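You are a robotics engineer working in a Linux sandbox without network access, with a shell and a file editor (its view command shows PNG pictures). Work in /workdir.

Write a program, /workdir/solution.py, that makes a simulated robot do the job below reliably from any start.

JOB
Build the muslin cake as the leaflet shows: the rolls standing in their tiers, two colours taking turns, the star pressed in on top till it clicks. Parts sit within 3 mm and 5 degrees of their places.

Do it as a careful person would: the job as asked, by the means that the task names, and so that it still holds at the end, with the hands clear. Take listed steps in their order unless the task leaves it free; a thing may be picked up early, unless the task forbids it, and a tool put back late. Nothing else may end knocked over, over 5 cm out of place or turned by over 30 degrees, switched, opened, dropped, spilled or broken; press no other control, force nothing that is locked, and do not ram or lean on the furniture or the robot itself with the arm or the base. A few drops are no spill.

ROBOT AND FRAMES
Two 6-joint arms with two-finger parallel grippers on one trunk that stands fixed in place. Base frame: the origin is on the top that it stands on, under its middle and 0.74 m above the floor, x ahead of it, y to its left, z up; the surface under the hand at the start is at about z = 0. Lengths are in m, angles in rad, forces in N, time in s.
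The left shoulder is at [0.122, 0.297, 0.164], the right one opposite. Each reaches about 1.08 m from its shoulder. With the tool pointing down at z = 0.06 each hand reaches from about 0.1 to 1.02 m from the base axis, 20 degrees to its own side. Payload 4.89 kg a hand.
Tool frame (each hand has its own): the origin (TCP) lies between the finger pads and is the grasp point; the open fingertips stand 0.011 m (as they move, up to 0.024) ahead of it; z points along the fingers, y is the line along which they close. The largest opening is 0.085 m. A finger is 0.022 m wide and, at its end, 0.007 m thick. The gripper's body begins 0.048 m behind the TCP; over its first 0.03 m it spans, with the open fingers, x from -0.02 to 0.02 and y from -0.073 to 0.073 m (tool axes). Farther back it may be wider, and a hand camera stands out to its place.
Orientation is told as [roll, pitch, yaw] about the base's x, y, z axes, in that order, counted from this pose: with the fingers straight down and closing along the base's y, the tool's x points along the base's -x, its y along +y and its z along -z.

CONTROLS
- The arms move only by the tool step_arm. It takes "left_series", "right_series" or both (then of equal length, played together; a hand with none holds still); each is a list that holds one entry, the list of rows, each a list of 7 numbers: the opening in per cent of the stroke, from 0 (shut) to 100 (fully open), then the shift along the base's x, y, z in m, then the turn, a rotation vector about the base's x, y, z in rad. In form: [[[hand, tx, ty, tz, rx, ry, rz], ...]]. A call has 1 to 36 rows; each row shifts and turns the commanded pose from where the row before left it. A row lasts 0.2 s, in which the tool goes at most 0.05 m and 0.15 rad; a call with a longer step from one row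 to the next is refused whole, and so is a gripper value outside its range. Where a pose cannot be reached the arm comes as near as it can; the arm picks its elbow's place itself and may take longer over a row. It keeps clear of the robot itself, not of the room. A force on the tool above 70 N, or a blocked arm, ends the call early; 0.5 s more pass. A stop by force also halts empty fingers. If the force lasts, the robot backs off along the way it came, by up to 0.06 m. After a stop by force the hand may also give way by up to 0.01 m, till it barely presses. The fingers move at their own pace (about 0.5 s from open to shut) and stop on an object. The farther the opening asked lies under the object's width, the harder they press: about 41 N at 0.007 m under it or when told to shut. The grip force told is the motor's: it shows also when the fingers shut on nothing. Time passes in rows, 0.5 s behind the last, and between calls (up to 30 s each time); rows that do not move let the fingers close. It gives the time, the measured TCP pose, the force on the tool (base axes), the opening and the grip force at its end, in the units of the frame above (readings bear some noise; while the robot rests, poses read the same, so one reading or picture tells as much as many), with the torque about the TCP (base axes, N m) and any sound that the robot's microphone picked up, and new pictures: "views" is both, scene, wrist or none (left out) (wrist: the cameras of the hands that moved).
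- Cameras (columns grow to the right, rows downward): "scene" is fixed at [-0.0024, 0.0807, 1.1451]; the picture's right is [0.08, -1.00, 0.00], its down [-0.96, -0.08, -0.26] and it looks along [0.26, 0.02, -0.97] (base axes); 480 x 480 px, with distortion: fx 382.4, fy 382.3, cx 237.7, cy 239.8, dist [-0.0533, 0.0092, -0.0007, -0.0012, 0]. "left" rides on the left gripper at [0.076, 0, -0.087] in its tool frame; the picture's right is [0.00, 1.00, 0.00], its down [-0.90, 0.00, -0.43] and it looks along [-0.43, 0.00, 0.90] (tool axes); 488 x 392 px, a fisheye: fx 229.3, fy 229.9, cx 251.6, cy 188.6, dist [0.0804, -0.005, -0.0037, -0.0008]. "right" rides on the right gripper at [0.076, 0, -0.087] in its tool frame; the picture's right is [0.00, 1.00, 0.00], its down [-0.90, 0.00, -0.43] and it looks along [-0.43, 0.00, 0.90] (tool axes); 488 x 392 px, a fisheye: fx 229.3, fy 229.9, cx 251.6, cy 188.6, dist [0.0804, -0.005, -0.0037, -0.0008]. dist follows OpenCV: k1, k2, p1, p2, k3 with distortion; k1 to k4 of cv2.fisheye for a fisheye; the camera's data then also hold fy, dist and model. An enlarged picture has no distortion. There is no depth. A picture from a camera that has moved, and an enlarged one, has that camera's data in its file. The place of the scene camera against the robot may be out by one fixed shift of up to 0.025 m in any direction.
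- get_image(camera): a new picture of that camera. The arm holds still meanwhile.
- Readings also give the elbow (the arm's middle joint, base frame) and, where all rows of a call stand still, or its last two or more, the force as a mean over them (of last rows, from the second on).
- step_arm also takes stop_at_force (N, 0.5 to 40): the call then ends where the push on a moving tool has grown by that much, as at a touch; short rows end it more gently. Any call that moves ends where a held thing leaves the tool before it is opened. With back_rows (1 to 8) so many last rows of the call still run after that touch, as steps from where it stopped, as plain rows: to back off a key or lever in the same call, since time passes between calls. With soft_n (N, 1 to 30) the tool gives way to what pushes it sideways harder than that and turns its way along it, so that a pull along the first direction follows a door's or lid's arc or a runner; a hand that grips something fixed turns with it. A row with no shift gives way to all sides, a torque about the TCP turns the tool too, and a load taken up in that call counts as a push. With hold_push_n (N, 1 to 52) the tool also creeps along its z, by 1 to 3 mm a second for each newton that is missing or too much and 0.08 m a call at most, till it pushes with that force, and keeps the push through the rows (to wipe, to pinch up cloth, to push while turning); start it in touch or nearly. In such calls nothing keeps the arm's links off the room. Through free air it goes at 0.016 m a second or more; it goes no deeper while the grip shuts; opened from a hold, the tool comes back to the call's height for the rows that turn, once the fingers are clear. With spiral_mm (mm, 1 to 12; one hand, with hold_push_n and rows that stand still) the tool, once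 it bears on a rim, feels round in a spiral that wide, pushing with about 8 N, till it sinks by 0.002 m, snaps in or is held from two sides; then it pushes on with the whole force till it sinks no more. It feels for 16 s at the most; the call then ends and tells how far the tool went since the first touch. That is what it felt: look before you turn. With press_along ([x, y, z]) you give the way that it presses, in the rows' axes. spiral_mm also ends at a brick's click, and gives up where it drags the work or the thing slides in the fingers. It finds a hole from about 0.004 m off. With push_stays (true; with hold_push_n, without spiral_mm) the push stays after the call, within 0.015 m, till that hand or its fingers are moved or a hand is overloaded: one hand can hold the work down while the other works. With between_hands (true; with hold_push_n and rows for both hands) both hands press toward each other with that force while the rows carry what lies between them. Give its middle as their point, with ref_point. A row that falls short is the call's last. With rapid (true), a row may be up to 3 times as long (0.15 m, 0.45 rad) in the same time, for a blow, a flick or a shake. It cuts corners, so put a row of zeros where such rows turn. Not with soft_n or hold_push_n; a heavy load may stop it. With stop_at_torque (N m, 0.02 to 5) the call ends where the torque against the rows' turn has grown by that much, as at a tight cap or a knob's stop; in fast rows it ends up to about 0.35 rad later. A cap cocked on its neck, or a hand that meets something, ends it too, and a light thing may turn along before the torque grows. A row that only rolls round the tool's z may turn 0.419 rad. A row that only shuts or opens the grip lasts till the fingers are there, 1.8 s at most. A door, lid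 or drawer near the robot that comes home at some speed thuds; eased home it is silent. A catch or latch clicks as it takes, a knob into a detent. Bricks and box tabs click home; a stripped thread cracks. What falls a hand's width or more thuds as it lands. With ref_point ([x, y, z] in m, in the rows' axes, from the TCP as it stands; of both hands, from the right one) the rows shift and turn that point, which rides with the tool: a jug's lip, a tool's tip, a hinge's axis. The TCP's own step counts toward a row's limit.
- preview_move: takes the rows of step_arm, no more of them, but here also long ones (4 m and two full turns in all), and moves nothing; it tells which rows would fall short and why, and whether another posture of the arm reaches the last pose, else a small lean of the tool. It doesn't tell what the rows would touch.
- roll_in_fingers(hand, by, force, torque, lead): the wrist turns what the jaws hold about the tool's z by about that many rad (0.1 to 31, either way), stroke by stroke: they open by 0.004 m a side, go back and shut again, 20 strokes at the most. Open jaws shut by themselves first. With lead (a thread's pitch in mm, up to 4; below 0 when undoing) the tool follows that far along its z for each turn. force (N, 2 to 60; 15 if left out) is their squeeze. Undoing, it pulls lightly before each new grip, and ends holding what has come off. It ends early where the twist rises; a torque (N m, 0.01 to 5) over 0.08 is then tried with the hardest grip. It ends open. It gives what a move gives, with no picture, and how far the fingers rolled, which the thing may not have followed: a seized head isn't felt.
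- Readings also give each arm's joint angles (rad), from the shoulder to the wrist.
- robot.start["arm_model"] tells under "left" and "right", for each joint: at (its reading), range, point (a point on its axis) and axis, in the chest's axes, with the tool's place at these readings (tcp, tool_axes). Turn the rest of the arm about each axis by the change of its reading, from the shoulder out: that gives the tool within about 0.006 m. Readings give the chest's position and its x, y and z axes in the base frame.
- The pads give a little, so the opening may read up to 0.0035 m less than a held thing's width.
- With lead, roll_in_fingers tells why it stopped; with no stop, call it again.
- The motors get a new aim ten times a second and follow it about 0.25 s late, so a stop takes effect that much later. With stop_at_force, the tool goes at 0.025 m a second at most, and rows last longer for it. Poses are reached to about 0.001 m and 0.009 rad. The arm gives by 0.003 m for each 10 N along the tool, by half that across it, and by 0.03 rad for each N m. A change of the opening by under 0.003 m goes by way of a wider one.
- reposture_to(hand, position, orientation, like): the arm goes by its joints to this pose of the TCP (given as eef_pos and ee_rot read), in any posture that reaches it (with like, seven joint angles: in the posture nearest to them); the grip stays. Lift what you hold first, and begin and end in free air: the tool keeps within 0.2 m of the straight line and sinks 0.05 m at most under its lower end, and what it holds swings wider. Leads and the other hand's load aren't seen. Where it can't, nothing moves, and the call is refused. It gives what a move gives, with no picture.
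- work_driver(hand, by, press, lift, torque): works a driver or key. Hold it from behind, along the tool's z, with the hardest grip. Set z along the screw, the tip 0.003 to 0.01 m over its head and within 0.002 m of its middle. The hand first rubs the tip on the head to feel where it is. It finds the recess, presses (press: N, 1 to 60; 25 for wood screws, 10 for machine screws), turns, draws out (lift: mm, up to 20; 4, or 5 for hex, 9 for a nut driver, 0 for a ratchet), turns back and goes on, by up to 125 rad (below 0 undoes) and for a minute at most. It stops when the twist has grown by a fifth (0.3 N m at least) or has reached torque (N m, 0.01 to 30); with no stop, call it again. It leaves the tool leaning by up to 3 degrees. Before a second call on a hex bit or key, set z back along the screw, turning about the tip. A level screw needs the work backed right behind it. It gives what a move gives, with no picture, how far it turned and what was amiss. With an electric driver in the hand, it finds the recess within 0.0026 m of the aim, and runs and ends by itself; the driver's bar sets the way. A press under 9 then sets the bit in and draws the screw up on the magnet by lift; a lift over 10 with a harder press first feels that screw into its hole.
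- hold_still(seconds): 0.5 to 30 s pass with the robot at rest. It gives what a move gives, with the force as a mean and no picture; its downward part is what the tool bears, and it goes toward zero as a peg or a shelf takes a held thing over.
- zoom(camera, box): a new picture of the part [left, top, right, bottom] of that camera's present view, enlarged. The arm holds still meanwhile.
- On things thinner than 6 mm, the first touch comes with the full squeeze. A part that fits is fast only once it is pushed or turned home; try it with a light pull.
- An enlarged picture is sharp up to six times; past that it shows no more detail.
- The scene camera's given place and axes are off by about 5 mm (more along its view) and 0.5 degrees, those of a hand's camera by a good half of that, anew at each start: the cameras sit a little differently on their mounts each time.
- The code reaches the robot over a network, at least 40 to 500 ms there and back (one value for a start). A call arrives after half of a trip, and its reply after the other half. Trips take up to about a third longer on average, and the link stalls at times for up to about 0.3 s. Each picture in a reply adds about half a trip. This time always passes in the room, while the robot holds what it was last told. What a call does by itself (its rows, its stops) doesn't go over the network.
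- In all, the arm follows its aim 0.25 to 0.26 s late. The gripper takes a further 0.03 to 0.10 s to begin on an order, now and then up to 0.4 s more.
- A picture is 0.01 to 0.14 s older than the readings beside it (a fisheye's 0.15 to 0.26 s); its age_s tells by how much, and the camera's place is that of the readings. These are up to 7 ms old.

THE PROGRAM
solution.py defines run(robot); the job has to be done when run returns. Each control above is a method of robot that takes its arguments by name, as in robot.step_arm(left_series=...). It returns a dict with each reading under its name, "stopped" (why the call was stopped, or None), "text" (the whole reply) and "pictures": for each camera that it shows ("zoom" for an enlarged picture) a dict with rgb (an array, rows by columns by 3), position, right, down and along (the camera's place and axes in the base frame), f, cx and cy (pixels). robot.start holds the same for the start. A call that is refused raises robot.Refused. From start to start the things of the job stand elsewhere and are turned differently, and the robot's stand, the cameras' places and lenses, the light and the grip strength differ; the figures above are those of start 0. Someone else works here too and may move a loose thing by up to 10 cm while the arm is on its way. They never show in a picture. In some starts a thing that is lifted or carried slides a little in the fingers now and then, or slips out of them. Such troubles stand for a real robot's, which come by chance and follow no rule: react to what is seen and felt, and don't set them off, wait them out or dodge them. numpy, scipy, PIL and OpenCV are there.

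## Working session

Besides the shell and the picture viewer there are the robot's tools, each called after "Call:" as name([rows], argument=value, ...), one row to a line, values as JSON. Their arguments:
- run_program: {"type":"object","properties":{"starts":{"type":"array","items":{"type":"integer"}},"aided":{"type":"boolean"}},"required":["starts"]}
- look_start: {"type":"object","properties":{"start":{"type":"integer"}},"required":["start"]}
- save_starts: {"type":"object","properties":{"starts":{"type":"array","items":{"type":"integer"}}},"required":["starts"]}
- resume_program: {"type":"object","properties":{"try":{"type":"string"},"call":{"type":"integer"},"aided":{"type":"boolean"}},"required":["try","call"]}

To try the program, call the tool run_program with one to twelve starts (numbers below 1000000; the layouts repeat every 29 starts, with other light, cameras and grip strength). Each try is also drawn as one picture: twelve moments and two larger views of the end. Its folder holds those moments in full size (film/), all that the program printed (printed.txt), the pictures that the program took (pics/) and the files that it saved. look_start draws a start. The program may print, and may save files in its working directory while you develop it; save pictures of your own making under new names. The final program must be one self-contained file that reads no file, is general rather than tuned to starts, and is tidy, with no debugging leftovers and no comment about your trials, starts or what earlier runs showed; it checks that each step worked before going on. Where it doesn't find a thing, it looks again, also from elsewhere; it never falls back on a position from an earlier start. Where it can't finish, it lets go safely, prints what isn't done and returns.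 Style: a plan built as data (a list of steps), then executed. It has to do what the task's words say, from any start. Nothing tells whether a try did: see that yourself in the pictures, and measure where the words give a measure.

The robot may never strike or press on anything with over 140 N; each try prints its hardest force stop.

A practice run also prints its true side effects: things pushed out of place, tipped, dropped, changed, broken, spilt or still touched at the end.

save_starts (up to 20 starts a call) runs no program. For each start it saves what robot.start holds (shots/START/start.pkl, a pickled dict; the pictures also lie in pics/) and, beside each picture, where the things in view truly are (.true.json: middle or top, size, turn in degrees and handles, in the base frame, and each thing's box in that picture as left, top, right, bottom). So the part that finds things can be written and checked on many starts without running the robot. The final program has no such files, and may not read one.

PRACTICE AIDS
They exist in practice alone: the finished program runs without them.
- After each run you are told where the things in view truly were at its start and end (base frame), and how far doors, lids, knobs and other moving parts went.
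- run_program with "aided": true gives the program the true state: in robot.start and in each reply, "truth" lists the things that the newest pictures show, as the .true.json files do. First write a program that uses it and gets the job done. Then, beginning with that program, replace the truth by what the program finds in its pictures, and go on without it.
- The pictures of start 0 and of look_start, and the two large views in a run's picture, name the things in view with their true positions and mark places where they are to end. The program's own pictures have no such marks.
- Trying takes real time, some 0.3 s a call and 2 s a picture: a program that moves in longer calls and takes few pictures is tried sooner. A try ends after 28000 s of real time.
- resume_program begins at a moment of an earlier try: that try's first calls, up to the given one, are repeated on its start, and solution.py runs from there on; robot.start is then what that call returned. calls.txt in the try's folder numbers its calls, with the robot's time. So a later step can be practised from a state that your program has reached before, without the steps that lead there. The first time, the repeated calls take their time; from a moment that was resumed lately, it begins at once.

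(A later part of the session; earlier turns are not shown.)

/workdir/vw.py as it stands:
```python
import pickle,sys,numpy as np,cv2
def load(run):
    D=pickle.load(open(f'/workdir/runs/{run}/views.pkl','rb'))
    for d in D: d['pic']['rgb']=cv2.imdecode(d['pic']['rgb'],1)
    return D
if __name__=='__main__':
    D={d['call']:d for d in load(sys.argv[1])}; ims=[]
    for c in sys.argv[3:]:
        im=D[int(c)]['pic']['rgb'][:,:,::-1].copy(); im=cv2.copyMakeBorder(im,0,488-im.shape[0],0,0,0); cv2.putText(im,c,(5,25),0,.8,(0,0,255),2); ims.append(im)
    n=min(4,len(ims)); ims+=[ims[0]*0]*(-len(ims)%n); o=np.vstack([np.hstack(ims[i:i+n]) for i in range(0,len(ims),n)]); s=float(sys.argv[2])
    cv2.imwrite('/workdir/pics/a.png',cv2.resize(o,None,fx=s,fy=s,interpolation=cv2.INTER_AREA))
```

View /workdir/pics/a.png

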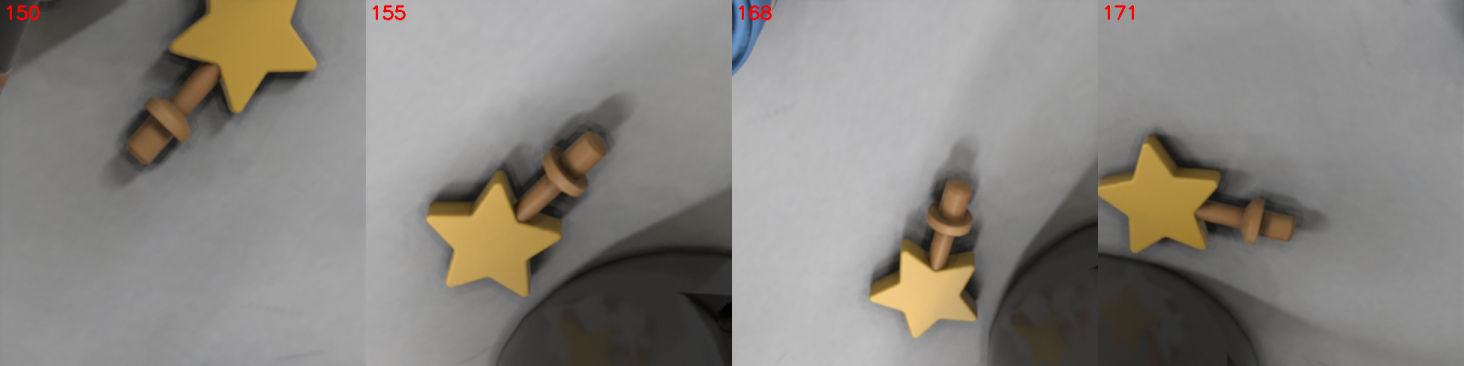

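```bash
cd /workdir; sed -n 1,60p runs/025_start60/log.txt | cut -c1-200; grep -n "star" runs/016_start2/log.txt | head -8 | cut -c1-200; ls runs/025_start60/pics | head -20; grep -c "" runs/025_start60/calls.txt; grep -n "leant\|thud\|heard" runs/025_start60/log.txt | head
```

```text
== look round the arms' feet clock 0.0 0.0 cpu 0 wall 0
    mv 2 l 21 P([372.9, 270.5, 350.0],-2.15,0.00) err [-1.8, -0.3, 0.6] [-2, -3, 2] F [-0.4, 0.6, -0.7] w 85.0    
    pic 3 left wide
    mv 5 r 21 P([354.9, -237.3, 350.0],2.26,0.00) err [0.5, 1.2, 0.3] [3, 0, 0] F [0.9, 0.4, 0.1] w 85.0    
    pic 6 right wide
    mv 8 l 11 P([452.8, 266.5, 270.0],-2.85,0.00) err [-1.1, -0.0, -0.5] [2, 4, 3] F [0.4, -0.1, 0.0] w 85.0    
    pic 9 left wide
    mv 11 r 11 P([433.9, -224.7, 270.0],2.96,0.00) err [0.0, -0.3, -0.2] [0, 2, 2] F [0.2, -0.3, -0.5] w 85.0    
    pic 12 right wide
    mv 14 l 26 P([372.9, 270.5, 350.0],-0.05,0.00) err [0.5, 0.5, -0.2] [0, -2, -3] F [-0.9, 0.4, 1.2] w 85.0    
    pic 15 left wide
    mv 17 r 26 P([354.9, -237.3, 350.0],0.16,0.00) err [-0.3, 0.4, -1.0] [-3, -2, -3] F [-0.3, 0.4, 0.2] w 85.0    
    pic 18 right wide
    mv 20 l 7 P([372.9, 270.5, 350.0],-0.05,0.70) err [-0.3, 0.1, 1.0] [-1, 2, -5] F [0.0, -0.4, -0.1] w 85.0    
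    pic 21 left wide
    mv 23 r 7 P([354.9, -237.3, 350.0],0.16,0.70) err [-0.5, -0.1, -0.2] [4, -2, 1] F [-0.4, 0.2, -0.5] w 85.0    
    pic 24 right wide
loose
   <blue muslin [292.4, 355.1, 0.0] ax[0.0, 0.0] s0.77>
   <star [197.4, 400.1, 0.0] ax[0.0, 0.0] s0.49>
   <white muslin [22.4, 530.1, 0.0] ax[0.0, 0.0] s0.41>
   <blue muslin [-180.1, 452.6, 0.0] ax[0.0, 0.0] s0.28>
   <white muslin [47.4, 315.1, 0.0] ax[0.0, 0.0] s0.25>
   <green face cloth [252.4, -267.4, 0.0] ax[0.0, 0.0] s0.80>
   <pink sock [169.9, -259.9, 0.0] ax[0.0, 0.0] s0.76>
   <yellow face cloth [119.9, -184.9, 0.0] ax[0.0, 0.0] s0.62>
   <white muslin [39.9, -342.4, 0.0] ax[0.0, 0.0] s0.33>
   <white muslin [22.4, -537.4, 0.0] ax[0.0, 0.0] s0.28>
   <white muslin [-59.5, -358.9, 22.0] ax[56.4, 9.9] s0.26>
leaflets [] 0
== find the board and the parts clock 31.8 34.2 cpu 7 wall 45
    mv 26 l 18 P([375.8, 727.6, 420.0],1.08,0.00) err [-1.5, -0.2, 0.2] [-1, -2, 1] F [-0.3, 0.2, -0.8] w 85.0    
    mv 28 r 23 P([181.6, -843.6, 420.0],-1.60,0.00) err [-1.6, -0.6, 0.1] [2, -3, 5] F [-0.5, 0.0, 0.0] w 85.0    
    mv 30 l 16 P([442.8, 768.4, 330.0],2.50,-0.30) err [-1.6, -0.6, 0.5] [-2, -1, -3] F [0.1, 0.3, -0.2] w 85.0    
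    pic 31 left wide
    mv 33 l 10 P([480.5, 452.4, 330.0],1.90,-0.30) err [-0.5, -0.8, 2.4] [-1, -1, -1] F [0.3, 0.9, 0.0] w 85.0    
    pic 34 left wide
    mv 36 l 14 P([416.0, 425.2, 330.0],0.40,0.35) err [-0.9, 1.0, -0.7] [-2, -4, -5] F [-0.1, -0.3, 0.1] w 85.0    
    pic 37 left wide
    mv 39 l 17 P([425.3, 209.3, 330.0],-1.70,0.70) err [-1.2, 1.3, 0.1] [5, -1, 0] F [0.1, -0.4, 0.2] w 85.0    
    pic 40 left wide
    mv 42 l 9 P([376.1, 140.9, 330.0],-1.90,-0.30) err [-0.8, 2.4, -0.7] [1, 2, -4] F [0.7, 0.0, 0.5] w 85.0    
    pic 43 left wide
    mv 45 l 9 P([109.2, 95.3, 330.0],-1.00,-0.30) err [1.3, 0.1, -0.5] [-2, -5, -3] F [-1.6, 0.2, 0.0] w 85.0    
    pic 46 left wide
    mv 48 l 7 P([116.2, -94.5, 330.0],-1.20,-0.30) err [-1.1, 1.2, 0.5] [4, -2, -2] F [0.0, 0.9, 0.7] w 85.0    
    pic 49 left wide
    mv 51 l 29 P([379.1, 724.2, 420.0],1.07,-0.00) err [0.8, 2.4, -2.8] [-2, 1, 0] F [0.3, -0.5, 0.4] w 85.0    
    mv 53 r 16 P([122.2, -742.5, 330.0],-0.30,0.35) err [-0.9, 0.6, 0.0] [1, -1, 1] F [-1.4, -0.5, -0.6] w 85.0    
    pic 54 right wide
    mv 56 r 7 P([122.2, -742.5, 330.0],-0.30,-0.30) err [-0.3, -0.2, -0.4] [-6, -2, 4] F [0.9, 0.1, -0.2] w 85.0    
    pic 57 right wide
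    mv 59 r 9 P([366.0, -837.4, 330.0],0.30,-0.30) err [0.1, 0.3, 0.8] [1, 4, 6] F [-0.2, -0.1, -0.2] w 85.0    
    pic 60 right wide
    mv 62 r 15 P([366.0, -837.4, 330.0],-1.20,0.70) err [-0.1, 0.2, 0.3] [-7, 1, 2] F [0.3, 0.0, 0.3] w 85.0    
    pic 63 right wide
    mv 65 r 14 P([442.8, -768.2, 330.0],-2.50,-0.30) err [-0.3, 1.2, -0.4] [2, 1, 4] F [0.0, -0.2, 0.5] w 85.0    
    pic 66 right wide
    mv 68 r 10 P([480.5, -452.2, 330.0],-1.90,-0.30) err [0.4, 1.4, -0.8] [-1, 4, 2] F [0.3, -0.8, -0.3] w 85.0    
    pic 69 right wide
15:   <star [195.0, 397.4, 0.0] ax[0.0, 0.0] s0.63>
98:  fit_star <star [197.5, 400.0, 0.0] ax[0.0, 0.0] s0.68> -> <star [197.7, 400.2, 0.4] ax[0.0, 0.0] s0.90> 0.6s T[-95.3, 44.2, 1.9] cam[104.7, 9.1] tilt 0 yaw -51.0 rolled muslin [0.044, 0.044, 0.07
125:   <star [197.7, 400.2, 0.4] ax[0.0, 0.0] s0.90>
149:   <star [197.7, 400.2, 0.4] ax[0.0, 0.0] s0.90>
173:   <star [197.7, 400.2, 0.4] ax[0.0, 0.0] s0.90>
801:== press the star in clock 1217.2 1159.0 cpu 99 wall 1003
803:  choose -> (<star [197.7, 400.2, 0.4] ax[0.0, 0.0] s0.90>, M(11.0,left,park[181.7, -843.8, 420.0],P([198.2, 391.3, 62.0],4.77,0.75),None)) 0.7s 
806:  fit_star <star [197.7, 400.2, 0.4] ax[0.0, 0.0] s0.90> -> <star [197.3, 401.8, -4.6] ax[0.0, 0.0] s0.95> 0.3s T[-100.7, 392.8, -27.1] cam[397.9, 78.3] tilt 0 yaw -83.0 rolled muslin [0.044, 0.04
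000_left.json
000_left.png
000_right.json
000_right.png
000_scene.json
000_scene.png
003_left.json
003_left.png
008_right.json
008_right.png
011_left.json
011_left.png
015_right.json
015_right.png
019_left.json
019_left.png
023_right.json
023_right.png
026_left.json
026_left.png
770
89:    mv 105 l 34 P([181.6, 843.8, 420.0],1.60,0.00) err [-2.9, -0.1, -1.7] [-5, 5, 6] F [0.4, 0.2, -0.2] w 85.0   {'the left upper arm leant on something, up to 7 N': ''} 
```

```bash
cd /workdir; sed -n 72,125p runs/025_start60/log.txt | cut -c1-180; cat bench.py; cat t_scan.py | head -40; grep -l "leant" runs/02[345]*/log.txt runs/01[5-9]*/log.txt
```

```text
    mv 88 l 28 P([335.4, -0.8, 193.2],1.05,0.10) err [-2.9, 1.4, 2.8] [0, -2, -3] F [0.0, 0.1, 0.6] w 85.0    
    mv 90 l 2 P([335.4, -0.8, 193.2],1.05,0.10) err [1.2, -1.4, -0.5] [0, -2, -2] F [0.3, 0.8, -0.7] w 85.0    
    pic 91 left zoom
    mv 93 l 26 P([331.8, -7.1, 194.5],-2.09,-0.25) err [0.1, -2.2, 0.1] [1, -3, 4] F [0.0, -0.2, -0.6] w 85.0    
    pic 94 left zoom
    mv 96 l 14 P([214.1, -88.6, 137.3],3.67,0.80) err [1.7, -3.2, -0.6] [2, 1, 0] F [-0.1, -0.6, -0.7] w 85.0    
    pic 97 left zoom
    mv 99 l 27 P([381.1, -133.4, 137.3],5.24,0.80) err [-0.5, -1.1, 2.1] [3, -4, -4] F [-0.1, 0.3, -0.2] w 85.0    
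    pic 100 left zoom
    mv 102 l 14 P([299.6, -15.7, 194.5],-0.52,-0.25) err [-2.1, 1.3, 0.8] [-2, 1, 0] F [0.4, -0.6, 0.7] w 85.0    
    pic 103 left zoom
  fit_tray <board [320.0, -27.5, 0.0] ax[0.0, 0.0] s1.27> -> <board [318.0, -32.2, 0.5] ax[-0.2, 0.2] s1.00> 0.2s 
  fit_tray <board [320.0, -27.5, 0.0] ax[0.0, 0.0] s1.27> -> <board [322.1, -28.9, -0.6] ax[-0.0, 0.0] s0.98> 0.2s 
  fit_tray <board [320.0, -27.5, 0.0] ax[0.0, 0.0] s1.27> -> <board [322.7, -29.9, 1.4] ax[-0.4, -0.2] s0.99> 0.2s 
  fit_tray <board [320.0, -27.5, 0.0] ax[0.0, 0.0] s1.27> -> <board [320.4, -28.4, 2.1] ax[-0.0, -0.3] s0.99> 0.2s 
  fit_tray <board [320.0, -27.5, 0.0] ax[0.0, 0.0] s1.27> -> <board [319.2, -28.4, -0.8] ax[-0.2, 0.3] s0.93> 0.2s 
  fit_mount <board [320.0, -27.5, 0.0] ax[0.0, 0.0] s1.27> -> ([-1.3, 1.6, 1.1, -2.0, -0.0, 3.1], 0.4602171949615081) 1.4s 
    mv 105 l 34 P([181.6, 843.8, 420.0],1.60,0.00) err [-2.9, -0.1, -1.7] [-5, 5, 6] F [0.4, 0.2, -0.2] w 85.0   {'the left upper arm leant on something, up to 7 N': ''} 
    mv 107 r 32 P([320.0, -58.3, 193.2],4.71,0.10) err [-0.1, -0.5, -0.8] [0, -2, 0] F [-0.1, -0.4, -0.8] w 85.0    
    pic 108 right zoom
    mv 110 r 26 P([320.0, -51.1, 194.5],1.57,-0.25) err [1.6, -0.2, 0.2] [1, -2, 5] F [-0.3, -0.8, -0.7] w 85.0    
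    pic 111 right zoom
    mv 113 r 14 P([320.0, 94.8, 137.3],1.57,0.80) err [-0.4, 0.6, 0.3] [2, 5, 0] F [-0.4, 0.4, -0.5] w 85.0    
    pic 114 right zoom
    mv 116 r 13 P([442.3, -27.5, 137.3],0.00,0.80) err [0.1, -0.4, 0.3] [1, -1, -1] F [-0.4, -0.3, -0.8] w 85.0    
    pic 117 right zoom
    mv 119 r 14 P([296.4, -27.5, 194.5],0.00,-0.25) err [1.2, -0.9, 1.8] [-3, 1, -1] F [-0.1, 0.4, 0.0] w 85.0    
    pic 120 right zoom
  fit_tray <board [320.0, -27.5, 0.0] ax[0.0, 0.0] s1.27> -> <board [320.7, -29.6, 0.9] ax[0.1, -0.0] s1.00> 0.2s 
  fit_tray <board [320.0, -27.5, 0.0] ax[0.0, 0.0] s1.27> -> <board [320.1, -30.9, 0.3] ax[-0.4, -0.0] s1.00> 0.2s 
  fit_tray <board [320.0, -27.5, 0.0] ax[0.0, 0.0] s1.27> -> <board [319.6, -30.0, 0.4] ax[-0.2, 0.2] s1.00> 0.1s 
  fit_tray <board [320.0, -27.5, 0.0] ax[0.0, 0.0] s1.27> -> <board [320.5, -29.5, 1.0] ax[0.1, 0.1] s1.00> 0.1s 
  fit_tray <board [320.0, -27.5, 0.0] ax[0.0, 0.0] s1.27> -> <board [319.7, -29.8, 0.1] ax[-0.2, 0.2] s0.93> 0.2s 
  fit_mount <board [320.0, -27.5, 0.0] ax[0.0, 0.0] s1.27> -> ([-1.1, 0.0, 0.7, -0.6, 2.1, 1.4], 0.38282495361851243) 1.1s 
    mv 122 r 10 P([462.3, -242.5, 201.3],0.00,0.10) err [0.6, -0.9, -0.4] [0, -4, 3] F [-0.9, -0.8, 0.3] w 85.0    
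    pic 123 right zoom
  fit_roll <yellow face cloth [430.0, -242.5, 0.0] ax[0.0, 0.0] s0.75> -> <yellow face cloth [431.1, -242.3, 0.0] ax[0.0, 0.0] s0.91> 0.0s 
    mv 125 r 12 P([160.7, -47.5, 181.7],0.00,-0.25) err [1.3, 0.3, -0.8] [-5, -1, 2] F [0.2, 0.6, 0.0] w 85.0    
    pic 126 right zoom
    mv 128 r 25 P([179.3, -47.5, 181.7],3.14,-0.25) err [0.7, -1.5, -1.2] [1, -1, 6] F [-0.2, -0.6, 0.4] w 85.0    
    pic 129 right zoom
  fit_star <star [170.0, -47.5, 0.0] ax[0.0, 0.0] s0.71> -> None 1.7s 
    mv 131 r 25 P([105.7, -185.0, 181.7],0.00,-0.25) err [1.0, -1.2, 0.1] [0, -3, 0] F [0.1, -0.2, -1.3] w 85.0    
    pic 132 right zoom
    mv 134 r 25 P([124.3, -185.0, 181.7],3.14,-0.25) err [1.0, -0.2, -0.4] [2, 1, 4] F [0.6, 1.3, 0.0] w 85.0    
    pic 135 right zoom
  fit_star <star [115.0, -185.0, 0.0] ax[0.0, 0.0] s0.70> -> None 2.0s 
    mv 137 r 7 P([137.7, -47.5, 201.3],3.14,0.10) err [1.9, -2.2, 0.4] [1, 2, 4] F [-0.5, -0.5, -0.1] w 85.0    
    pic 138 right zoom
  fit_roll <yellow face cloth [170.0, -47.5, 0.0] ax[0.0, 0.0] s0.68> -> <yellow face cloth [168.7, -48.0, 0.0] ax[0.0, 0.0] s0.93> 0.0s 
    mv 140 r 6 P([82.7, -182.5, 201.3],3.14,0.10) err [-0.2, -3.0, 1.2] [7, 2, 4] F [0.1, 0.0, -0.3] w 85.0    
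    pic 141 right zoom
  fit_roll <yellow face cloth [115.0, -182.5, 0.0] ax[0.0, 0.0] s0.66> -> <yellow face cloth [114.7, -183.0, 0.0] ax[0.0, 0.0] s0.92> 0.0s 
    mv 143 r 11 P([190.2, 117.5, 218.3],3.14,0.10) err [-0.7, -0.8, 1.3] [-2, 2, 3] F [-0.2, -0.3, -0.3] w 85.0    
from sv import *
import vw,re
def run_views(run,lo=0,hi=None):
    t=open(f'runs/{run}/log.txt').read()
    if hi is None:
        t=t[:t.index('fit_mount')] if 'fit_mount' in t else t; hi=int(re.findall(r'pic (\d+) \w+ wide',t)[-1])
    D=[d for d in vw.load(run) if lo<=d['call']<=hi and d['pic'].get('model')=='fisheye']
    ms=[np.array(eval(g))/1e3 for g,e in re.findall(r'fit_mount.*-> \((\[.*?\]), ([0-9.inf]+)',open(f'runs/{run}/log.txt').read()) if float(e)<.8]
    V=[View(d['pic'],dict(zip(('left','right'),ms)).get(d['arm'],d['mount']),robot=d['robot']) for d in D]
    for n in('left','right'):
        mine=[v for v,d in zip(V,D) if d['arm']==n]; t=table_tint(mine)
        for v in mine: v.tint=t
    return V
def sets():
    for s in surveys(): yield s,views(s)
    for r in ['012_start2','012_start4','012_start12']: yield int(r.split('start')[1]),run_views(r)
from sv import *
import time
out=[]
for s in [int(a) for a in sys.argv[1:]] or surveys():
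    t=time.time(); V=views(s); sc=Scan(V,(-.12,-.8),(.75,1.15)); F=sc.things(); t1=time.time()-t; L=sc.leaflets(); T=truth(s)
    print('==',s,round(t1),round(time.time()-t),np.round(L,3).tolist())
    for sh,c,n in KIT:
        o=[]
        for x in [x for x in F if x.shape is sh and x.colour==c][:n+3]:
            e=min(apart(x.middle,y['centre']) for y in T); o.append('%.2f%s%s'%(x.score,'' if x.upright else 'L','(%d)'%(e*1e3) if e<.02 else '[%.2f,%.2f]'%tuple(x.middle[:2]) if sh not in(SOCK,) else ''))
        print('  ',c,sh.name[:4],' '.join(o[:n]),'|',' '.join(o[n:]))
runs/025_start60/log.txt
runs/017_start3/log.txt
```

```bash
cd /workdir; awk '/== stand muslin 5/,/== stand muslin 6/' runs/025_start58/log.txt | grep -v "pic \|^    mv.*w 85.0" | cut -c1-210 | head -90
```

```text
== stand muslin 5 (blue) in the board clock 558.5 310.1 cpu 69 wall 463
  choose -> (<blue muslin [167.5, 382.5, 0.0] ax[0.0, 0.0] s0.65>, M(11.6,left,park[181.6, -843.8, 420.0],P([174.1, 380.7, 70.1],2.88,-0.70),None)) 1.1s 
    mv 284 l 21 P([216.2, 369.4, 121.9],2.88,-0.70) err [-0.9, 0.3, 1.4] [3, 4, 2] F [-0.7, 0.0, 0.8] w 58.4    
  fit_roll <blue muslin [167.5, 382.5, 0.0] ax[0.0, 0.0] s0.65> -> <blue muslin [163.3, 381.9, 0.0] ax[0.0, 0.0] s0.84> 0.0s 
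    mv 286 l 4 P([195.9, 373.2, 102.0],2.88,-0.70) err [0.2, -0.5, -0.0] [3, 3, 1] F [0.4, -0.1, 0.0] w 58.4    
    mv 287 l 10 P([169.9, 380.2, 70.1],2.88,-0.70) err [4.3, -1.3, 5.6] [3, 3, 1] F [-0.3, -0.2, 0.5] w 58.4  stop_at_force   
    mv 288 l 4 P([169.9, 380.2, 70.1],2.88,-0.70) err [4.2, -1.3, 5.6] [3, 3, 1] F [0.0, 0.1, 0.0] w 58.4  stop_at_force   
    mv 289 l 4 P([169.9, 380.2, 70.1],2.88,-0.70) err [4.2, -1.3, 5.6] [3, 3, 1] F [-0.8, -0.3, -0.7] w 58.4  stop_at_force   
!! SETBACK ('the fingers did not get down to the blue muslin', array([0.16331673, 0.38194344, 0.0375    ]))
    mv 290 l 1 P([174.1, 378.9, 75.7],2.88,-0.70) err [0.0, 0.0, 0.0] [1, 0, 0] F [-0.6, -0.4, 0.2] w 63.2    
    mv 291 l 14 P([211.6, 368.9, 121.4],2.88,-0.70) err [0.3, 0.2, -0.0] [1, 0, 0] F [-0.4, -0.8, 0.1] w 63.6  stop_at_force   
    mv 294 l 43 P([111.4, 292.0, 241.1],4.19,0.45) err [-0.5, 0.1, 1.3] [4, -3, -2] F [-0.4, -0.1, -0.2] w 63.3    
    mv 297 l 25 P([215.3, 471.9, 241.1],1.05,0.45) err [-0.4, -0.3, 1.3] [-4, 0, 1] F [-0.6, 0.4, -0.3] w 63.3    
    mv 300 l 26 P([195.7, 363.2, 259.8],2.62,-0.10) err [-1.1, -0.8, 0.2] [0, -4, -5] F [0.5, -0.1, -0.2] w 63.3    
    mv 303 l 30 P([253.3, 330.0, 241.1],5.76,0.45) err [-0.7, 0.1, 0.2] [2, 3, -1] F [-0.5, -0.2, 0.1] w 63.3    
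    preview  fall short: row 25, 26 (row 25: the arm would meet the robot's body; short by 0.003 m and 0.0 rad; no clear posture reaches the last pose from here; it does with the tool turned by [0.087, -0.209, 
    preview nd would fall short: row 15 (row 15: the arm would meet the robot's body; short by 0.004 m and 0.0 rad; no clear posture reaches the last pose from here; it does with the tool turned by [0.0, 0.209,
    mv 308 r 14 P([-84.2, -695.0, 500.0],-2.50,0.00) err [-1.0, 2.0, 1.9] [-5, 1, 4] F [-0.1, 0.0, 0.7] w 85.2    
    preview  fall short: row 25, 26 (row 25: the arm would meet the robot's body; short by 0.003 m and 0.0 rad; no clear posture reaches the last pose from here; it does with the tool turned by [0.087, -0.209, 
    preview nd would fall short: row 15 (row 15: the arm would meet the robot's body; short by 0.004 m and 0.0 rad; no clear posture reaches the last pose from here; it does with the tool turned by [0.0, 0.209,
    mv 312 l 33 P([-84.2, 694.8, 500.0],2.50,0.00) err [0.2, 0.2, 0.2] [-4, -8, -2] F [-0.4, 0.0, -0.2] w 63.3    
  choose -> (<blue muslin [163.3, 381.9, 0.0] ax[0.0, 0.0] s0.65>, M(2.3,right,park[-84.2, 694.8, 500.0],P([169.2, 378.5, 70.1],2.62,-0.70),None)) 2.1s 
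    mv 316 r 51 P([207.0, 356.7, 121.9],2.62,-0.70) err [-3.3, 3.1, 0.9] [1, -1, 6] F [0.2, -0.4, 0.6] w 58.0    
    mv 318 r 1 P([207.0, 356.7, 122.8],2.62,-0.70) err [0.2, -0.0, 0.2] [2, -1, -3] F [1.1, 0.5, -0.2] w 58.0    
  fit_roll <blue muslin [163.3, 381.9, 0.0] ax[0.0, 0.0] s0.65> -> <blue muslin [163.6, 382.0, 0.0] ax[0.0, 0.0] s0.79> 0.0s 
    mv 320 r 3 P([192.8, 365.1, 102.0],2.62,-0.70) err [2.2, -0.3, 1.0] [1, -1, -2] F [0.4, 0.9, -0.6] w 58.0    
    mv 321 r 1 P([190.8, 365.4, 102.0],2.62,-0.70) err [1.2, -1.0, 1.2] [2, -1, -3] F [0.3, 0.7, 0.6] w 58.0    
    mv 322 r 1 P([191.3, 365.9, 102.0],2.62,-0.70) err [1.7, -1.6, 1.0] [2, -1, -3] F [0.2, 0.1, -0.7] w 58.0    
    mv 323 r 1 P([191.2, 366.4, 102.0],2.62,-0.70) err [1.9, -0.9, 0.7] [1, -1, -2] F [-0.4, -0.5, 0.4] w 58.0    
    mv 324 r 10 P([167.9, 379.8, 70.1],2.62,-0.70) err [5.4, -3.6, 6.8] [1, -1, -2] F [0.0, -0.5, 0.6] w 58.0  stop_at_force   
    mv 325 r 4 P([167.9, 379.8, 70.1],2.62,-0.70) err [5.5, -3.7, 7.1] [2, -1, -3] F [-0.1, -0.5, 0.3] w 58.0  stop_at_force   
    mv 326 r 4 P([167.9, 379.8, 70.1],2.62,-0.70) err [5.5, -3.7, 7.0] [2, -1, -3] F [0.0, -0.2, -0.7] w 58.0  stop_at_force   
!! SETBACK ('the fingers did not get down to the blue muslin', array([0.16359005, 0.38198484, 0.0375    ]))
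    mv 327 r 1 P([173.4, 376.1, 77.1],2.62,-0.70) err [0.0, 0.0, 0.0] [2, -1, 0] F [0.3, -0.4, -0.4] w 63.4    
    mv 328 r 14 P([206.8, 356.7, 123.0],2.62,-0.70) err [0.7, -1.0, -0.4] [2, -1, 0] F [0.4, 0.0, -1.0] w 63.4  stop_at_force   
    mv 331 r 44 P([181.6, -843.8, 420.0],-1.60,0.00) err [0.2, -0.7, -0.3] [-2, -3, 3] F [-0.4, -0.5, 1.3] w 63.4    
    mv 333 l 25 P([196.0, 363.3, 259.8],2.62,-0.10) err [-1.5, 1.1, 1.2] [-4, -2, 0] F [0.2, -0.4, 0.2] w 63.3    
    mv 336 l 30 P([199.1, 361.5, 259.3],5.76,0.20) err [0.2, -2.1, 1.0] [6, 3, -1] F [0.2, 0.1, -0.2] w 63.3    
    mv 339 l 14 P([215.5, 471.9, 241.1],1.05,0.45) err [-0.4, -0.0, 1.3] [-8, 9, -3] F [-0.1, -0.3, 0.2] w 63.3    
    mv 342 l 25 P([111.7, 292.0, 241.1],-2.09,0.45) err [0.1, -0.2, 1.0] [7, -6, 0] F [0.5, 0.4, 0.7] w 63.3    
    preview ould fall short: row 31 (row 31: the arm would meet the robot's body; short by 0.004 m and 0.0 rad; no clear posture reaches the last pose from here; it does with the tool turned by [0.087, -0.209, 
    preview nd would fall short: row 19 (row 19: the arm would meet the robot's body; short by 0.004 m and 0.0 rad; no clear posture reaches the last pose from here; it does with the tool turned by [0.0, 0.209,
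    mv 347 r 14 P([-84.2, -695.0, 500.0],-2.50,0.00) err [-0.4, -0.7, 2.3] [-4, -3, 2] F [0.3, 0.2, 0.1] w 63.4    
    preview ould fall short: row 31 (row 31: the arm would meet the robot's body; short by 0.004 m and 0.0 rad; no clear posture reaches the last pose from here; it does with the tool turned by [0.087, -0.209, 
    preview nd would fall short: row 19 (row 19: the arm would meet the robot's body; short by 0.004 m and 0.0 rad; no clear posture reaches the last pose from here; it does with the tool turned by [0.0, 0.209,
    mv 352 l 44 P([-84.2, 694.8, 500.0],2.50,0.00) err [-1.0, -0.8, -0.2] [-9, -5, -6] F [0.1, -0.7, 1.0] w 63.3    
    preview ould fall short: row 35 (row 35: the arm would meet the robot's body; short by 0.005 m and 0.0 rad; no clear posture reaches the last pose from here; it does with the tool turned by [-0.209, -0.087,
    mv 355 r 16 P([337.2, -513.3, 520.0],-0.80,0.00) err [-1.7, -0.6, 1.2] [-3, 0, -3] F [0.3, -1.0, -1.0] w 63.4    
    preview ould fall short: row 24 (row 24: the arm would meet the robot's body; short by 0.005 m and 0.0 rad; no clear posture reaches the last pose from here; it does with the tool turned by [0.087, -0.209, 
    preview nd would fall short: row 28 (row 28: the arm would meet the robot's body; short by 0.004 m and 0.0 rad; no clear posture reaches the last pose from here; it does with the tool turned by [0.0, 0.209,
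    mv 359 r 9 P([299.9, -286.1, 550.0],0.00,0.00) err [-1.1, -0.3, 0.0] [0, -3, -5] F [0.2, 0.4, 0.1] w 63.4    
    preview ould fall short: row 24 (row 24: the arm would meet the robot's body; short by 0.005 m and 0.0 rad; no clear posture reaches the last pose from here; it does with the tool turned by [0.087, -0.209, 
    mv 362 l 24 P([299.9, 285.9, 550.0],0.00,0.00) err [-1.7, -1.1, 1.5] [9, 3, -2] F [0.2, 0.4, 0.2] w 63.3    
    preview ould fall short: row 25 (row 25: the arm would meet the robot's body; short by 0.004 m and 0.0 rad; no clear posture reaches the last pose from here; it does with the tool turned by [0.087, -0.209, 
    preview nd would fall short: row 21 (row 21: the arm would meet the robot's body; short by 0.003 m and 0.0 rad; no clear posture reaches the last pose from here; it does with the tool turned by [0.0, 0.209,
    mv 366 l 24 P([-84.2, 694.8, 500.0],2.50,0.00) err [0.8, -0.2, 1.2] [-6, -4, -4] F [0.5, -0.6, -0.4] w 63.3    
    preview ould fall short: row 25 (row 25: the arm would meet the robot's body; short by 0.004 m and 0.0 rad; no clear posture reaches the last pose from here; it does with the tool turned by [0.087, -0.209, 
    mv 369 l 24 P([299.9, 285.9, 550.0],0.00,0.00) err [-0.3, -1.3, 0.4] [7, 5, -4] F [0.8, 0.0, 0.6] w 63.3    
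    preview fall short: row 24, 25, 26 (row 24: the arm would meet the robot's body; short by 0.009 m and 0.0 rad; no clear posture reaches the last pose from here; it does with the tool turned by [0.454, 0.0, 
    mv 372 r 23 P([181.6, -843.8, 420.0],-1.60,0.00) err [1.1, -0.5, 0.4] [2, -6, -1] F [-0.1, 0.6, -0.2] w 63.4    
    preview left hand would fall short: row 24, 25, 26 (row 24: the arm would meet the robot's body; short by 0.008 m and 0.0 rad; no clear posture reaches the last pose from here)
    mv 375 r 14 P([-84.2, -695.0, 500.0],-2.50,0.00) err [0.3, 0.5, 1.4] [-8, -4, -1] F [0.3, -0.5, 0.6] w 63.4    
    preview left hand would fall short: row 24, 25, 26 (row 24: the arm would meet the robot's body; short by 0.008 m and 0.0 rad; no clear posture reaches the last pose from here)
    mv 378 r 16 P([337.2, -513.3, 520.0],-0.80,0.00) err [0.0, 0.9, -0.5] [3, -3, -1] F [0.3, 0.0, 0.2] w 63.4    
    preview left hand would fall short: row 24, 25, 26 (row 24: the arm would meet the robot's body; short by 0.008 m and 0.0 rad; no clear posture reaches the last pose from here)
    mv 381 r 9 P([299.9, -286.1, 550.0],0.00,0.00) err [0.7, 0.8, 0.9] [4, 0, -2] F [-1.0, -0.7, -0.7] w 63.4    
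    preview left hand would fall short: row 24, 25, 26 (row 24: the arm would meet the robot's body; short by 0.008 m and 0.0 rad; no clear posture reaches the last pose from here)
    mv 384 r 23 P([181.6, -843.8, 420.0],-1.60,0.00) err [-1.6, 1.4, -0.9] [-3, -3, 0] F [-0.3, -0.7, 0.3] w 63.4    
    preview all short: row 19, 20, 21 (row 19: the arm would meet the robot's body; short by 0.005 m and 0.0 rad; no clear posture reaches the last pose from here; it does with the tool turned by [0.122, 0.401,
    mv 387 r 14 P([-84.2, -695.0, 500.0],-2.50,0.00) err [2.2, 0.2, 0.3] [-7, 1, 2] F [0.2, -0.1, 0.1] w 63.4    
    preview all short: row 19, 20, 21 (row 19: the arm would meet the robot's body; short by 0.005 m and 0.0 rad; no clear posture reaches the last pose from here; it does with the tool turned by [0.122, 0.401,
    mv 390 r 16 P([337.2, -513.3, 520.0],-0.80,0.00) err [1.1, -0.8, -0.2] [0, -3, -1] F [-1.1, -0.1, -0.1] w 63.4    
    preview all short: row 19, 20, 21 (row 19: the arm would meet the robot's body; short by 0.005 m and 0.0 rad; no clear posture reaches the last pose from here; it does with the tool turned by [0.122, 0.401,
    mv 393 r 9 P([299.9, -286.1, 550.0],0.00,0.00) err [0.0, -0.0, -1.4] [5, 2, -3] F [-0.3, 0.3, 0.7] w 63.4    
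    preview all short: row 19, 20, 21 (row 19: the arm would meet the robot's body; short by 0.005 m and 0.0 rad; no clear posture reaches the last pose from here; it does with the tool turned by [0.122, 0.401,
    mv 396 l 24 P([-84.2, 694.8, 500.0],2.50,0.00) err [-0.3, 0.4, 1.8] [-5, -7, -1] F [-0.3, -0.5, 0.9] w 63.3    
    preview ould fall short: row 25 (row 25: the arm would meet the robot's body; short by 0.005 m and 0.0 rad; no clear posture reaches the last pose from here; it does with the tool turned by [0.227, -0.052, 
    mv 399 l 24 P([299.9, 285.9, 550.0],0.00,0.00) err [1.0, -0.5, 0.4] [5, 7, -4] F [0.4, 0.3, 0.0] w 63.3    
    preview ould fall short: row 24 (row 24: the arm would meet the robot's body; short by 0.005 m and 0.0 rad; no clear posture reaches the last pose from here; it does with the tool turned by [-0.209, -0.087,
    mv 402 r 23 P([181.6, -843.8, 420.0],-1.60,0.00) err [1.8, -0.8, 0.7] [-2, -4, -4] F [0.8, -0.6, 0.2] w 63.4    
  choose -> (<star [264.7, 593.4, 0.5] ax[0.0, 0.0] s0.95>, M(20.0,left,park[181.6, -843.8, 420.0],P([264.7, 593.4, 65.7],2.19,0.00),None)) 6.9s 
    mv 405 l 31 P([264.7, 593.4, 133.7],2.19,0.00) err [-1.4, -0.0, 2.6] [-10, -2, -1] F [-0.3, 0.6, 0.5] w 24.7    
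  fit_star <star [264.7, 593.4, 0.5] ax[0.0, 0.0] s0.95> -> <star [264.8, 593.2, 0.5] ax[0.0, 0.0] s0.92> 0.6s 
    mv 407 l 3 P([264.8, 593.2, 107.7],2.19,0.00) err [-0.7, 0.9, 2.6] [-7, -2, -1] F [-0.3, 0.4, 0.5] w 24.7    
    mv 408 l 1 P([265.5, 592.4, 107.7],2.19,0.00) err [-0.4, 0.1, 1.9] [-7, -2, -3] F [-0.6, -0.1, 0.8] w 24.7    
    mv 409 l 10 P([265.5, 592.4, 65.7],2.19,0.00) err [-1.1, -0.6, 0.5] [-7, -2, -1] F [-1.1, 0.0, -0.6] w 24.7  stop_at_force   
    mv 410 l 1 P([265.5, 592.4, 65.7],2.19,0.00) err [-1.1, -0.6, 0.4] [-7, -2, -1] F [-0.2, 0.6, -0.1] w 10.4    
    mv 411 l 3 P([265.5, 592.4, 77.7],2.19,0.00) err [-0.9, -0.5, 0.8] [-7, -2, -1] F [0.5, 0.0, 1.0] w 10.4 G21   
    mv 412 l 6 P([264.8, 593.2, 145.7],2.19,0.00) err [0.1, 0.4, 1.4] [-7, -2, -1] F [0.9, -0.1, -0.7] w 10.4 G21   
    mv 414 l 14 P([280.5, 246.8, 95.6],2.19,0.01) err [-0.7, -0.9, 0.5] [-4, -1, -1] F [-0.1, -0.4, -0.2] w 10.4 G21   
```

```bash
cd /workdir; awk '/== stand muslin 5/,/== stand muslin 6/' runs/025_start58/log.txt | grep  "choose\|SETBACK\|==\|stop_at\|fit_roll" | cut -c1-190 | tail -62; grep -n "163\.\|167\.5" runs/025_start58/log.txt | head -5 | cut -c1-150; grep -h "^==.*muslin [56]" runs/016_start0/log.txt; awk '/== stand muslin 5/,/== stand muslin 6/' runs/016_start0/log.txt | grep  "choose\|SETBACK" | cut -c1-190
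```

```text
== stand muslin 5 (blue) in the board clock 558.5 310.1 cpu 69 wall 463
  choose -> (<blue muslin [167.5, 382.5, 0.0] ax[0.0, 0.0] s0.65>, M(11.6,left,park[181.6, -843.8, 420.0],P([174.1, 380.7, 70.1],2.88,-0.70),None)) 1.1s 
  fit_roll <blue muslin [167.5, 382.5, 0.0] ax[0.0, 0.0] s0.65> -> <blue muslin [163.3, 381.9, 0.0] ax[0.0, 0.0] s0.84> 0.0s 
    mv 287 l 10 P([169.9, 380.2, 70.1],2.88,-0.70) err [4.3, -1.3, 5.6] [3, 3, 1] F [-0.3, -0.2, 0.5] w 58.4  stop_at_force   
    mv 288 l 4 P([169.9, 380.2, 70.1],2.88,-0.70) err [4.2, -1.3, 5.6] [3, 3, 1] F [0.0, 0.1, 0.0] w 58.4  stop_at_force   
    mv 289 l 4 P([169.9, 380.2, 70.1],2.88,-0.70) err [4.2, -1.3, 5.6] [3, 3, 1] F [-0.8, -0.3, -0.7] w 58.4  stop_at_force   
!! SETBACK ('the fingers did not get down to the blue muslin', array([0.16331673, 0.38194344, 0.0375    ]))
    mv 291 l 14 P([211.6, 368.9, 121.4],2.88,-0.70) err [0.3, 0.2, -0.0] [1, 0, 0] F [-0.4, -0.8, 0.1] w 63.6  stop_at_force   
  choose -> (<blue muslin [163.3, 381.9, 0.0] ax[0.0, 0.0] s0.65>, M(2.3,right,park[-84.2, 694.8, 500.0],P([169.2, 378.5, 70.1],2.62,-0.70),None)) 2.1s 
  fit_roll <blue muslin [163.3, 381.9, 0.0] ax[0.0, 0.0] s0.65> -> <blue muslin [163.6, 382.0, 0.0] ax[0.0, 0.0] s0.79> 0.0s 
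    mv 324 r 10 P([167.9, 379.8, 70.1],2.62,-0.70) err [5.4, -3.6, 6.8] [1, -1, -2] F [0.0, -0.5, 0.6] w 58.0  stop_at_force   
    mv 325 r 4 P([167.9, 379.8, 70.1],2.62,-0.70) err [5.5, -3.7, 7.1] [2, -1, -3] F [-0.1, -0.5, 0.3] w 58.0  stop_at_force   
    mv 326 r 4 P([167.9, 379.8, 70.1],2.62,-0.70) err [5.5, -3.7, 7.0] [2, -1, -3] F [0.0, -0.2, -0.7] w 58.0  stop_at_force   
!! SETBACK ('the fingers did not get down to the blue muslin', array([0.16359005, 0.38198484, 0.0375    ]))
    mv 328 r 14 P([206.8, 356.7, 123.0],2.62,-0.70) err [0.7, -1.0, -0.4] [2, -1, 0] F [0.4, 0.0, -1.0] w 63.4  stop_at_force   
  choose -> (<star [264.7, 593.4, 0.5] ax[0.0, 0.0] s0.95>, M(20.0,left,park[181.6, -843.8, 420.0],P([264.7, 593.4, 65.7],2.19,0.00),None)) 6.9s 
    mv 409 l 10 P([265.5, 592.4, 65.7],2.19,0.00) err [-1.1, -0.6, 0.5] [-7, -2, -1] F [-1.1, 0.0, -0.6] w 24.7  stop_at_force   
    mv 415 l 12 P([280.5, 246.8, 45.6],2.19,0.01) err [-0.4, 0.2, 25.7] [-4, -1, -1] F [0.2, -0.1, 0.3] w 10.4 G21 stop_at_force stopped in row 8 (left hand): F  
    mv 417 l 10 P([279.8, 247.4, 112.9],2.19,0.01) err [0.2, -1.0, 0.4] [-1, -1, 0] F [-0.1, -0.3, -0.3] w 14.8  stop_at_force   
  choose -> (<blue muslin [163.6, 382.0, 0.0] ax[0.0, 0.0] s0.65>, M(9.2,left,park[181.6, -843.8, 420.0],P([170.2, 380.2, 70.1],2.88,-0.70),None)) 0.9s 
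  fit_roll <blue muslin [163.6, 382.0, 0.0] ax[0.0, 0.0] s0.65> -> <blue muslin [164.1, 381.9, 0.0] ax[0.0, 0.0] s0.85> 0.0s 
    mv 425 l 10 P([170.4, 381.1, 70.1],2.88,-0.70) err [3.7, -1.4, 5.0] [-1, -2, 1] F [0.3, -0.2, 0.9] w 58.1  stop_at_force   
    mv 426 l 3 P([170.4, 381.1, 70.1],2.88,-0.70) err [3.7, -1.5, 5.0] [-1, -2, 1] F [-0.7, -0.6, -0.2] w 58.1  stop_at_force   
    mv 427 l 3 P([170.4, 381.1, 70.1],2.88,-0.70) err [3.7, -1.5, 5.0] [-1, -2, 1] F [-0.6, -0.1, -0.6] w 58.1  stop_at_force   
!! SETBACK ('the fingers did not get down to the blue muslin', array([0.16412491, 0.38192096, 0.0375    ]))
    mv 429 l 14 P([211.4, 369.7, 121.1],2.88,-0.70) err [-0.9, 0.3, 0.7] [-1, 0, 0] F [0.8, -0.2, 0.0] w 62.5  stop_at_force   
  choose -> (<blue muslin [164.1, 381.9, 0.0] ax[0.0, 0.0] s0.65>, M(2.9,right,park[-84.2, 694.8, 500.0],P([170.0, 378.5, 70.1],2.62,-0.70),None)) 2.3s 
  fit_roll <blue muslin [164.1, 381.9, 0.0] ax[0.0, 0.0] s0.65> -> <blue muslin [163.7, 382.2, 0.0] ax[0.0, 0.0] s0.79> 0.0s 
    mv 458 r 10 P([169.6, 378.7, 70.1],2.62,-0.70) err [3.8, -1.8, 5.8] [-3, 3, -1] F [-0.2, -0.7, 0.1] w 58.3  stop_at_force   
    mv 459 r 4 P([169.6, 378.7, 70.1],2.62,-0.70) err [3.8, -1.8, 5.9] [-3, 3, -1] F [0.1, 0.3, -0.8] w 58.3  stop_at_force   
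    mv 460 r 4 P([169.6, 378.7, 70.1],2.62,-0.70) err [3.8, -1.8, 5.9] [-3, 3, -1] F [-0.6, -0.3, -1.1] w 58.3  stop_at_force   
!! SETBACK ('the fingers did not get down to the blue muslin', array([0.16372452, 0.38216497, 0.0375    ]))
    mv 462 r 14 P([206.9, 357.5, 121.9],2.62,-0.70) err [0.8, -0.4, -1.1] [-3, 2, 0] F [-0.4, -0.4, -0.1] w 63.1  stop_at_force   
!! SETBACK ('no blue muslin is in sight and reach',)
  choose -> (<blue muslin [163.7, 382.2, 0.0] ax[0.0, 0.0] s0.65>, M(2.5,right,park[-84.2, 694.8, 500.0],P([172.4, 379.9, 67.7],6.02,1.00),None)) 2.3s 
  fit_roll <blue muslin [163.7, 382.2, 0.0] ax[0.0, 0.0] s0.65> -> <blue muslin [165.1, 381.4, 0.0] ax[0.0, 0.0] s0.85> 0.0s 
    mv 627 r 11 P([174.3, 379.4, 67.7],-0.26,1.00) err [1.4, -0.3, -0.4] [0, 2, 8] F [0.2, -0.3, 1.2] w 57.7  stop_at_force   
    mv 633 r 12 P([330.2, 344.8, 47.3],-0.26,1.00) err [0.9, -0.4, 19.8] [-1, -2, 7] F [-0.6, 0.3, 1.2] w 43.6 G34 stop_at_force stopped in row 9 (right hand): F  
    mv 635 r 10 P([365.3, 335.5, 89.8],-0.26,1.00) err [0.1, 0.0, -0.8] [0, 0, 0] F [0.3, 0.5, 0.0] w 49.3  stop_at_force   
  choose -> (<blue muslin [320.0, 347.5, 0.0] ax[0.0, -0.0] s0.65>, M(7.5,left,park[181.6, -843.8, 420.0],P([320.0, 351.5, 72.6],1.57,0.00),(7.8, 0.004))) 0.7s 
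  fit_roll <blue muslin [320.0, 347.5, 0.0] ax[0.0, -0.0] s0.65> -> <blue muslin [320.9, 347.8, 0.0] ax[0.0, -0.0] s0.88> 0.0s 
    mv 646 l 8 P([321.4, 350.2, 72.6],1.57,0.00) err [-1.4, 1.7, 1.5] [2, -2, -5] F [-0.4, 0.3, -0.1] w 57.9  stop_at_force   
  fit_roll <blue muslin [189.5, 153.2, 153.9] ax[-0.0, -0.2] s0.65> -> <blue muslin [189.4, 153.1, 153.9] ax[-0.0, -0.2] s0.83> 0.0s 
  fit_roll <blue muslin [189.5, 153.2, 148.9] ax[-0.0, -0.2] s0.65> -> <blue muslin [189.7, 157.3, 148.9] ax[-0.0, -0.2] s0.76> 0.0s 
  fit_roll <blue muslin [189.5, 153.2, 143.9] ax[-0.0, -0.2] s0.65> -> None 0.0s 
  fit_roll <blue muslin [189.5, 153.2, 138.9] ax[-0.0, -0.2] s0.65> -> None 0.0s 
  fit_roll <blue muslin [189.5, 153.2, 153.9] ax[-0.0, -0.2] s0.65> -> <blue muslin [189.4, 153.1, 153.9] ax[-0.0, -0.2] s0.83> 0.0s 
    mv 657 l 8 P([208.7, 139.5, 181.1],1.51,-0.00) err [0.1, -2.4, 1.4] [4, 0, -2] F [0.1, -0.3, -0.2] w 44.0 G34 stop_at_force   
    mv 659 l 18 P([208.6, 141.5, 134.3],1.51,-0.00) err [0.3, -2.1, 1.0] [4, 0, -2] F [0.3, 0.2, -0.3] w 44.0 G34 stop_at_force soft_n   
    mv 660 l 1 P([208.4, 136.1, 133.6],1.51,-0.00) err [0.2, 0.1, -0.0] [-3, -2, -2] F [0.4, -0.2, -0.1] w 44.0 G34 stop_at_force   
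    mv 661 l 14 P([208.4, 136.1, 96.6],1.51,-0.00) err [-0.1, 0.5, 2.1] [-5, -2, -2] F [-0.1, -0.3, 1.0] w 44.0 G34 stop_at_force soft_n stopped in row 14 (left hand): F  
    mv 663 l 8 P([208.3, 136.7, 127.4],1.51,0.00) err [0.3, -1.0, 0.0] [0, -2, 0] F [-0.8, 0.0, 0.4] w 48.4  stop_at_force   
  fit_roll <blue muslin [208.4, 132.5, 24.0] ax[0.0, 0.0] s0.00> -> <blue muslin [207.6, 132.0, 24.0] ax[0.0, 0.0] s0.86> 0.0s 
== stand muslin 6 (white) in the board clock 1305.8 1261.4 cpu 120 wall 953
134:    mv 163 l 48 P([310.2, 167.5, 218.3],-3.14,0.10) err [-0.2, -0.1, -1.3] [0, -1, -2] F [-0.4, 0.1, -0.2] w 85.4    
136:  fit_roll <white muslin [342.5, 167.5, 0.0] ax[0.0, 0.0] s0.55> -> <white muslin [344.5, 165.5, 0.0] ax[0.0, 0.0] s0.90> 0.0s 
150:   <blue muslin [167.5, 382.5, 0.0] ax[0.0, 0.0] s0.65>
176:   <blue muslin [167.5, 382.5, 0.0] ax[0.0, 0.0] s0.65>
200:   <blue muslin [167.5, 382.5, 0.0] ax[0.0, 0.0] s0.65>
== stand muslin 5 (blue) in the board clock 422.6 233.7 cpu 83 wall 442
== stand muslin 6 (white) in the board clock 521.1 556.7 cpu 93 wall 533
  choose -> (<blue muslin [167.5, 377.5, 0.0] ax[0.0, 0.0] s0.70>, M(11.6,left,park[181.7, -843.6, 420.0],P([173.4, 374.1, 70.1],2.62,-0.70),None)) 1.5s 
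!! SETBACK ('the fingers touched something on their way down to the blue muslin', array([0.1639354 , 0.38244905, 0.0375    ]))
  choose -> (<blue muslin [163.9, 382.4, 0.0] ax[0.0, 0.0] s0.70>, M(2.6,right,park[-84.1, 695.0, 500.0],P([172.6, 380.1, 67.7],6.02,1.00),None)) 4.1s 
  choose -> (<blue muslin [280.0, 245.0, 0.0] ax[-0.0, -0.0] s0.70>, M(10.6,right,park[181.7, 843.8, 420.0],P([283.9, 244.0, 72.6],6.02,0.00),(4.65, 0.004))) 0.8s 
```

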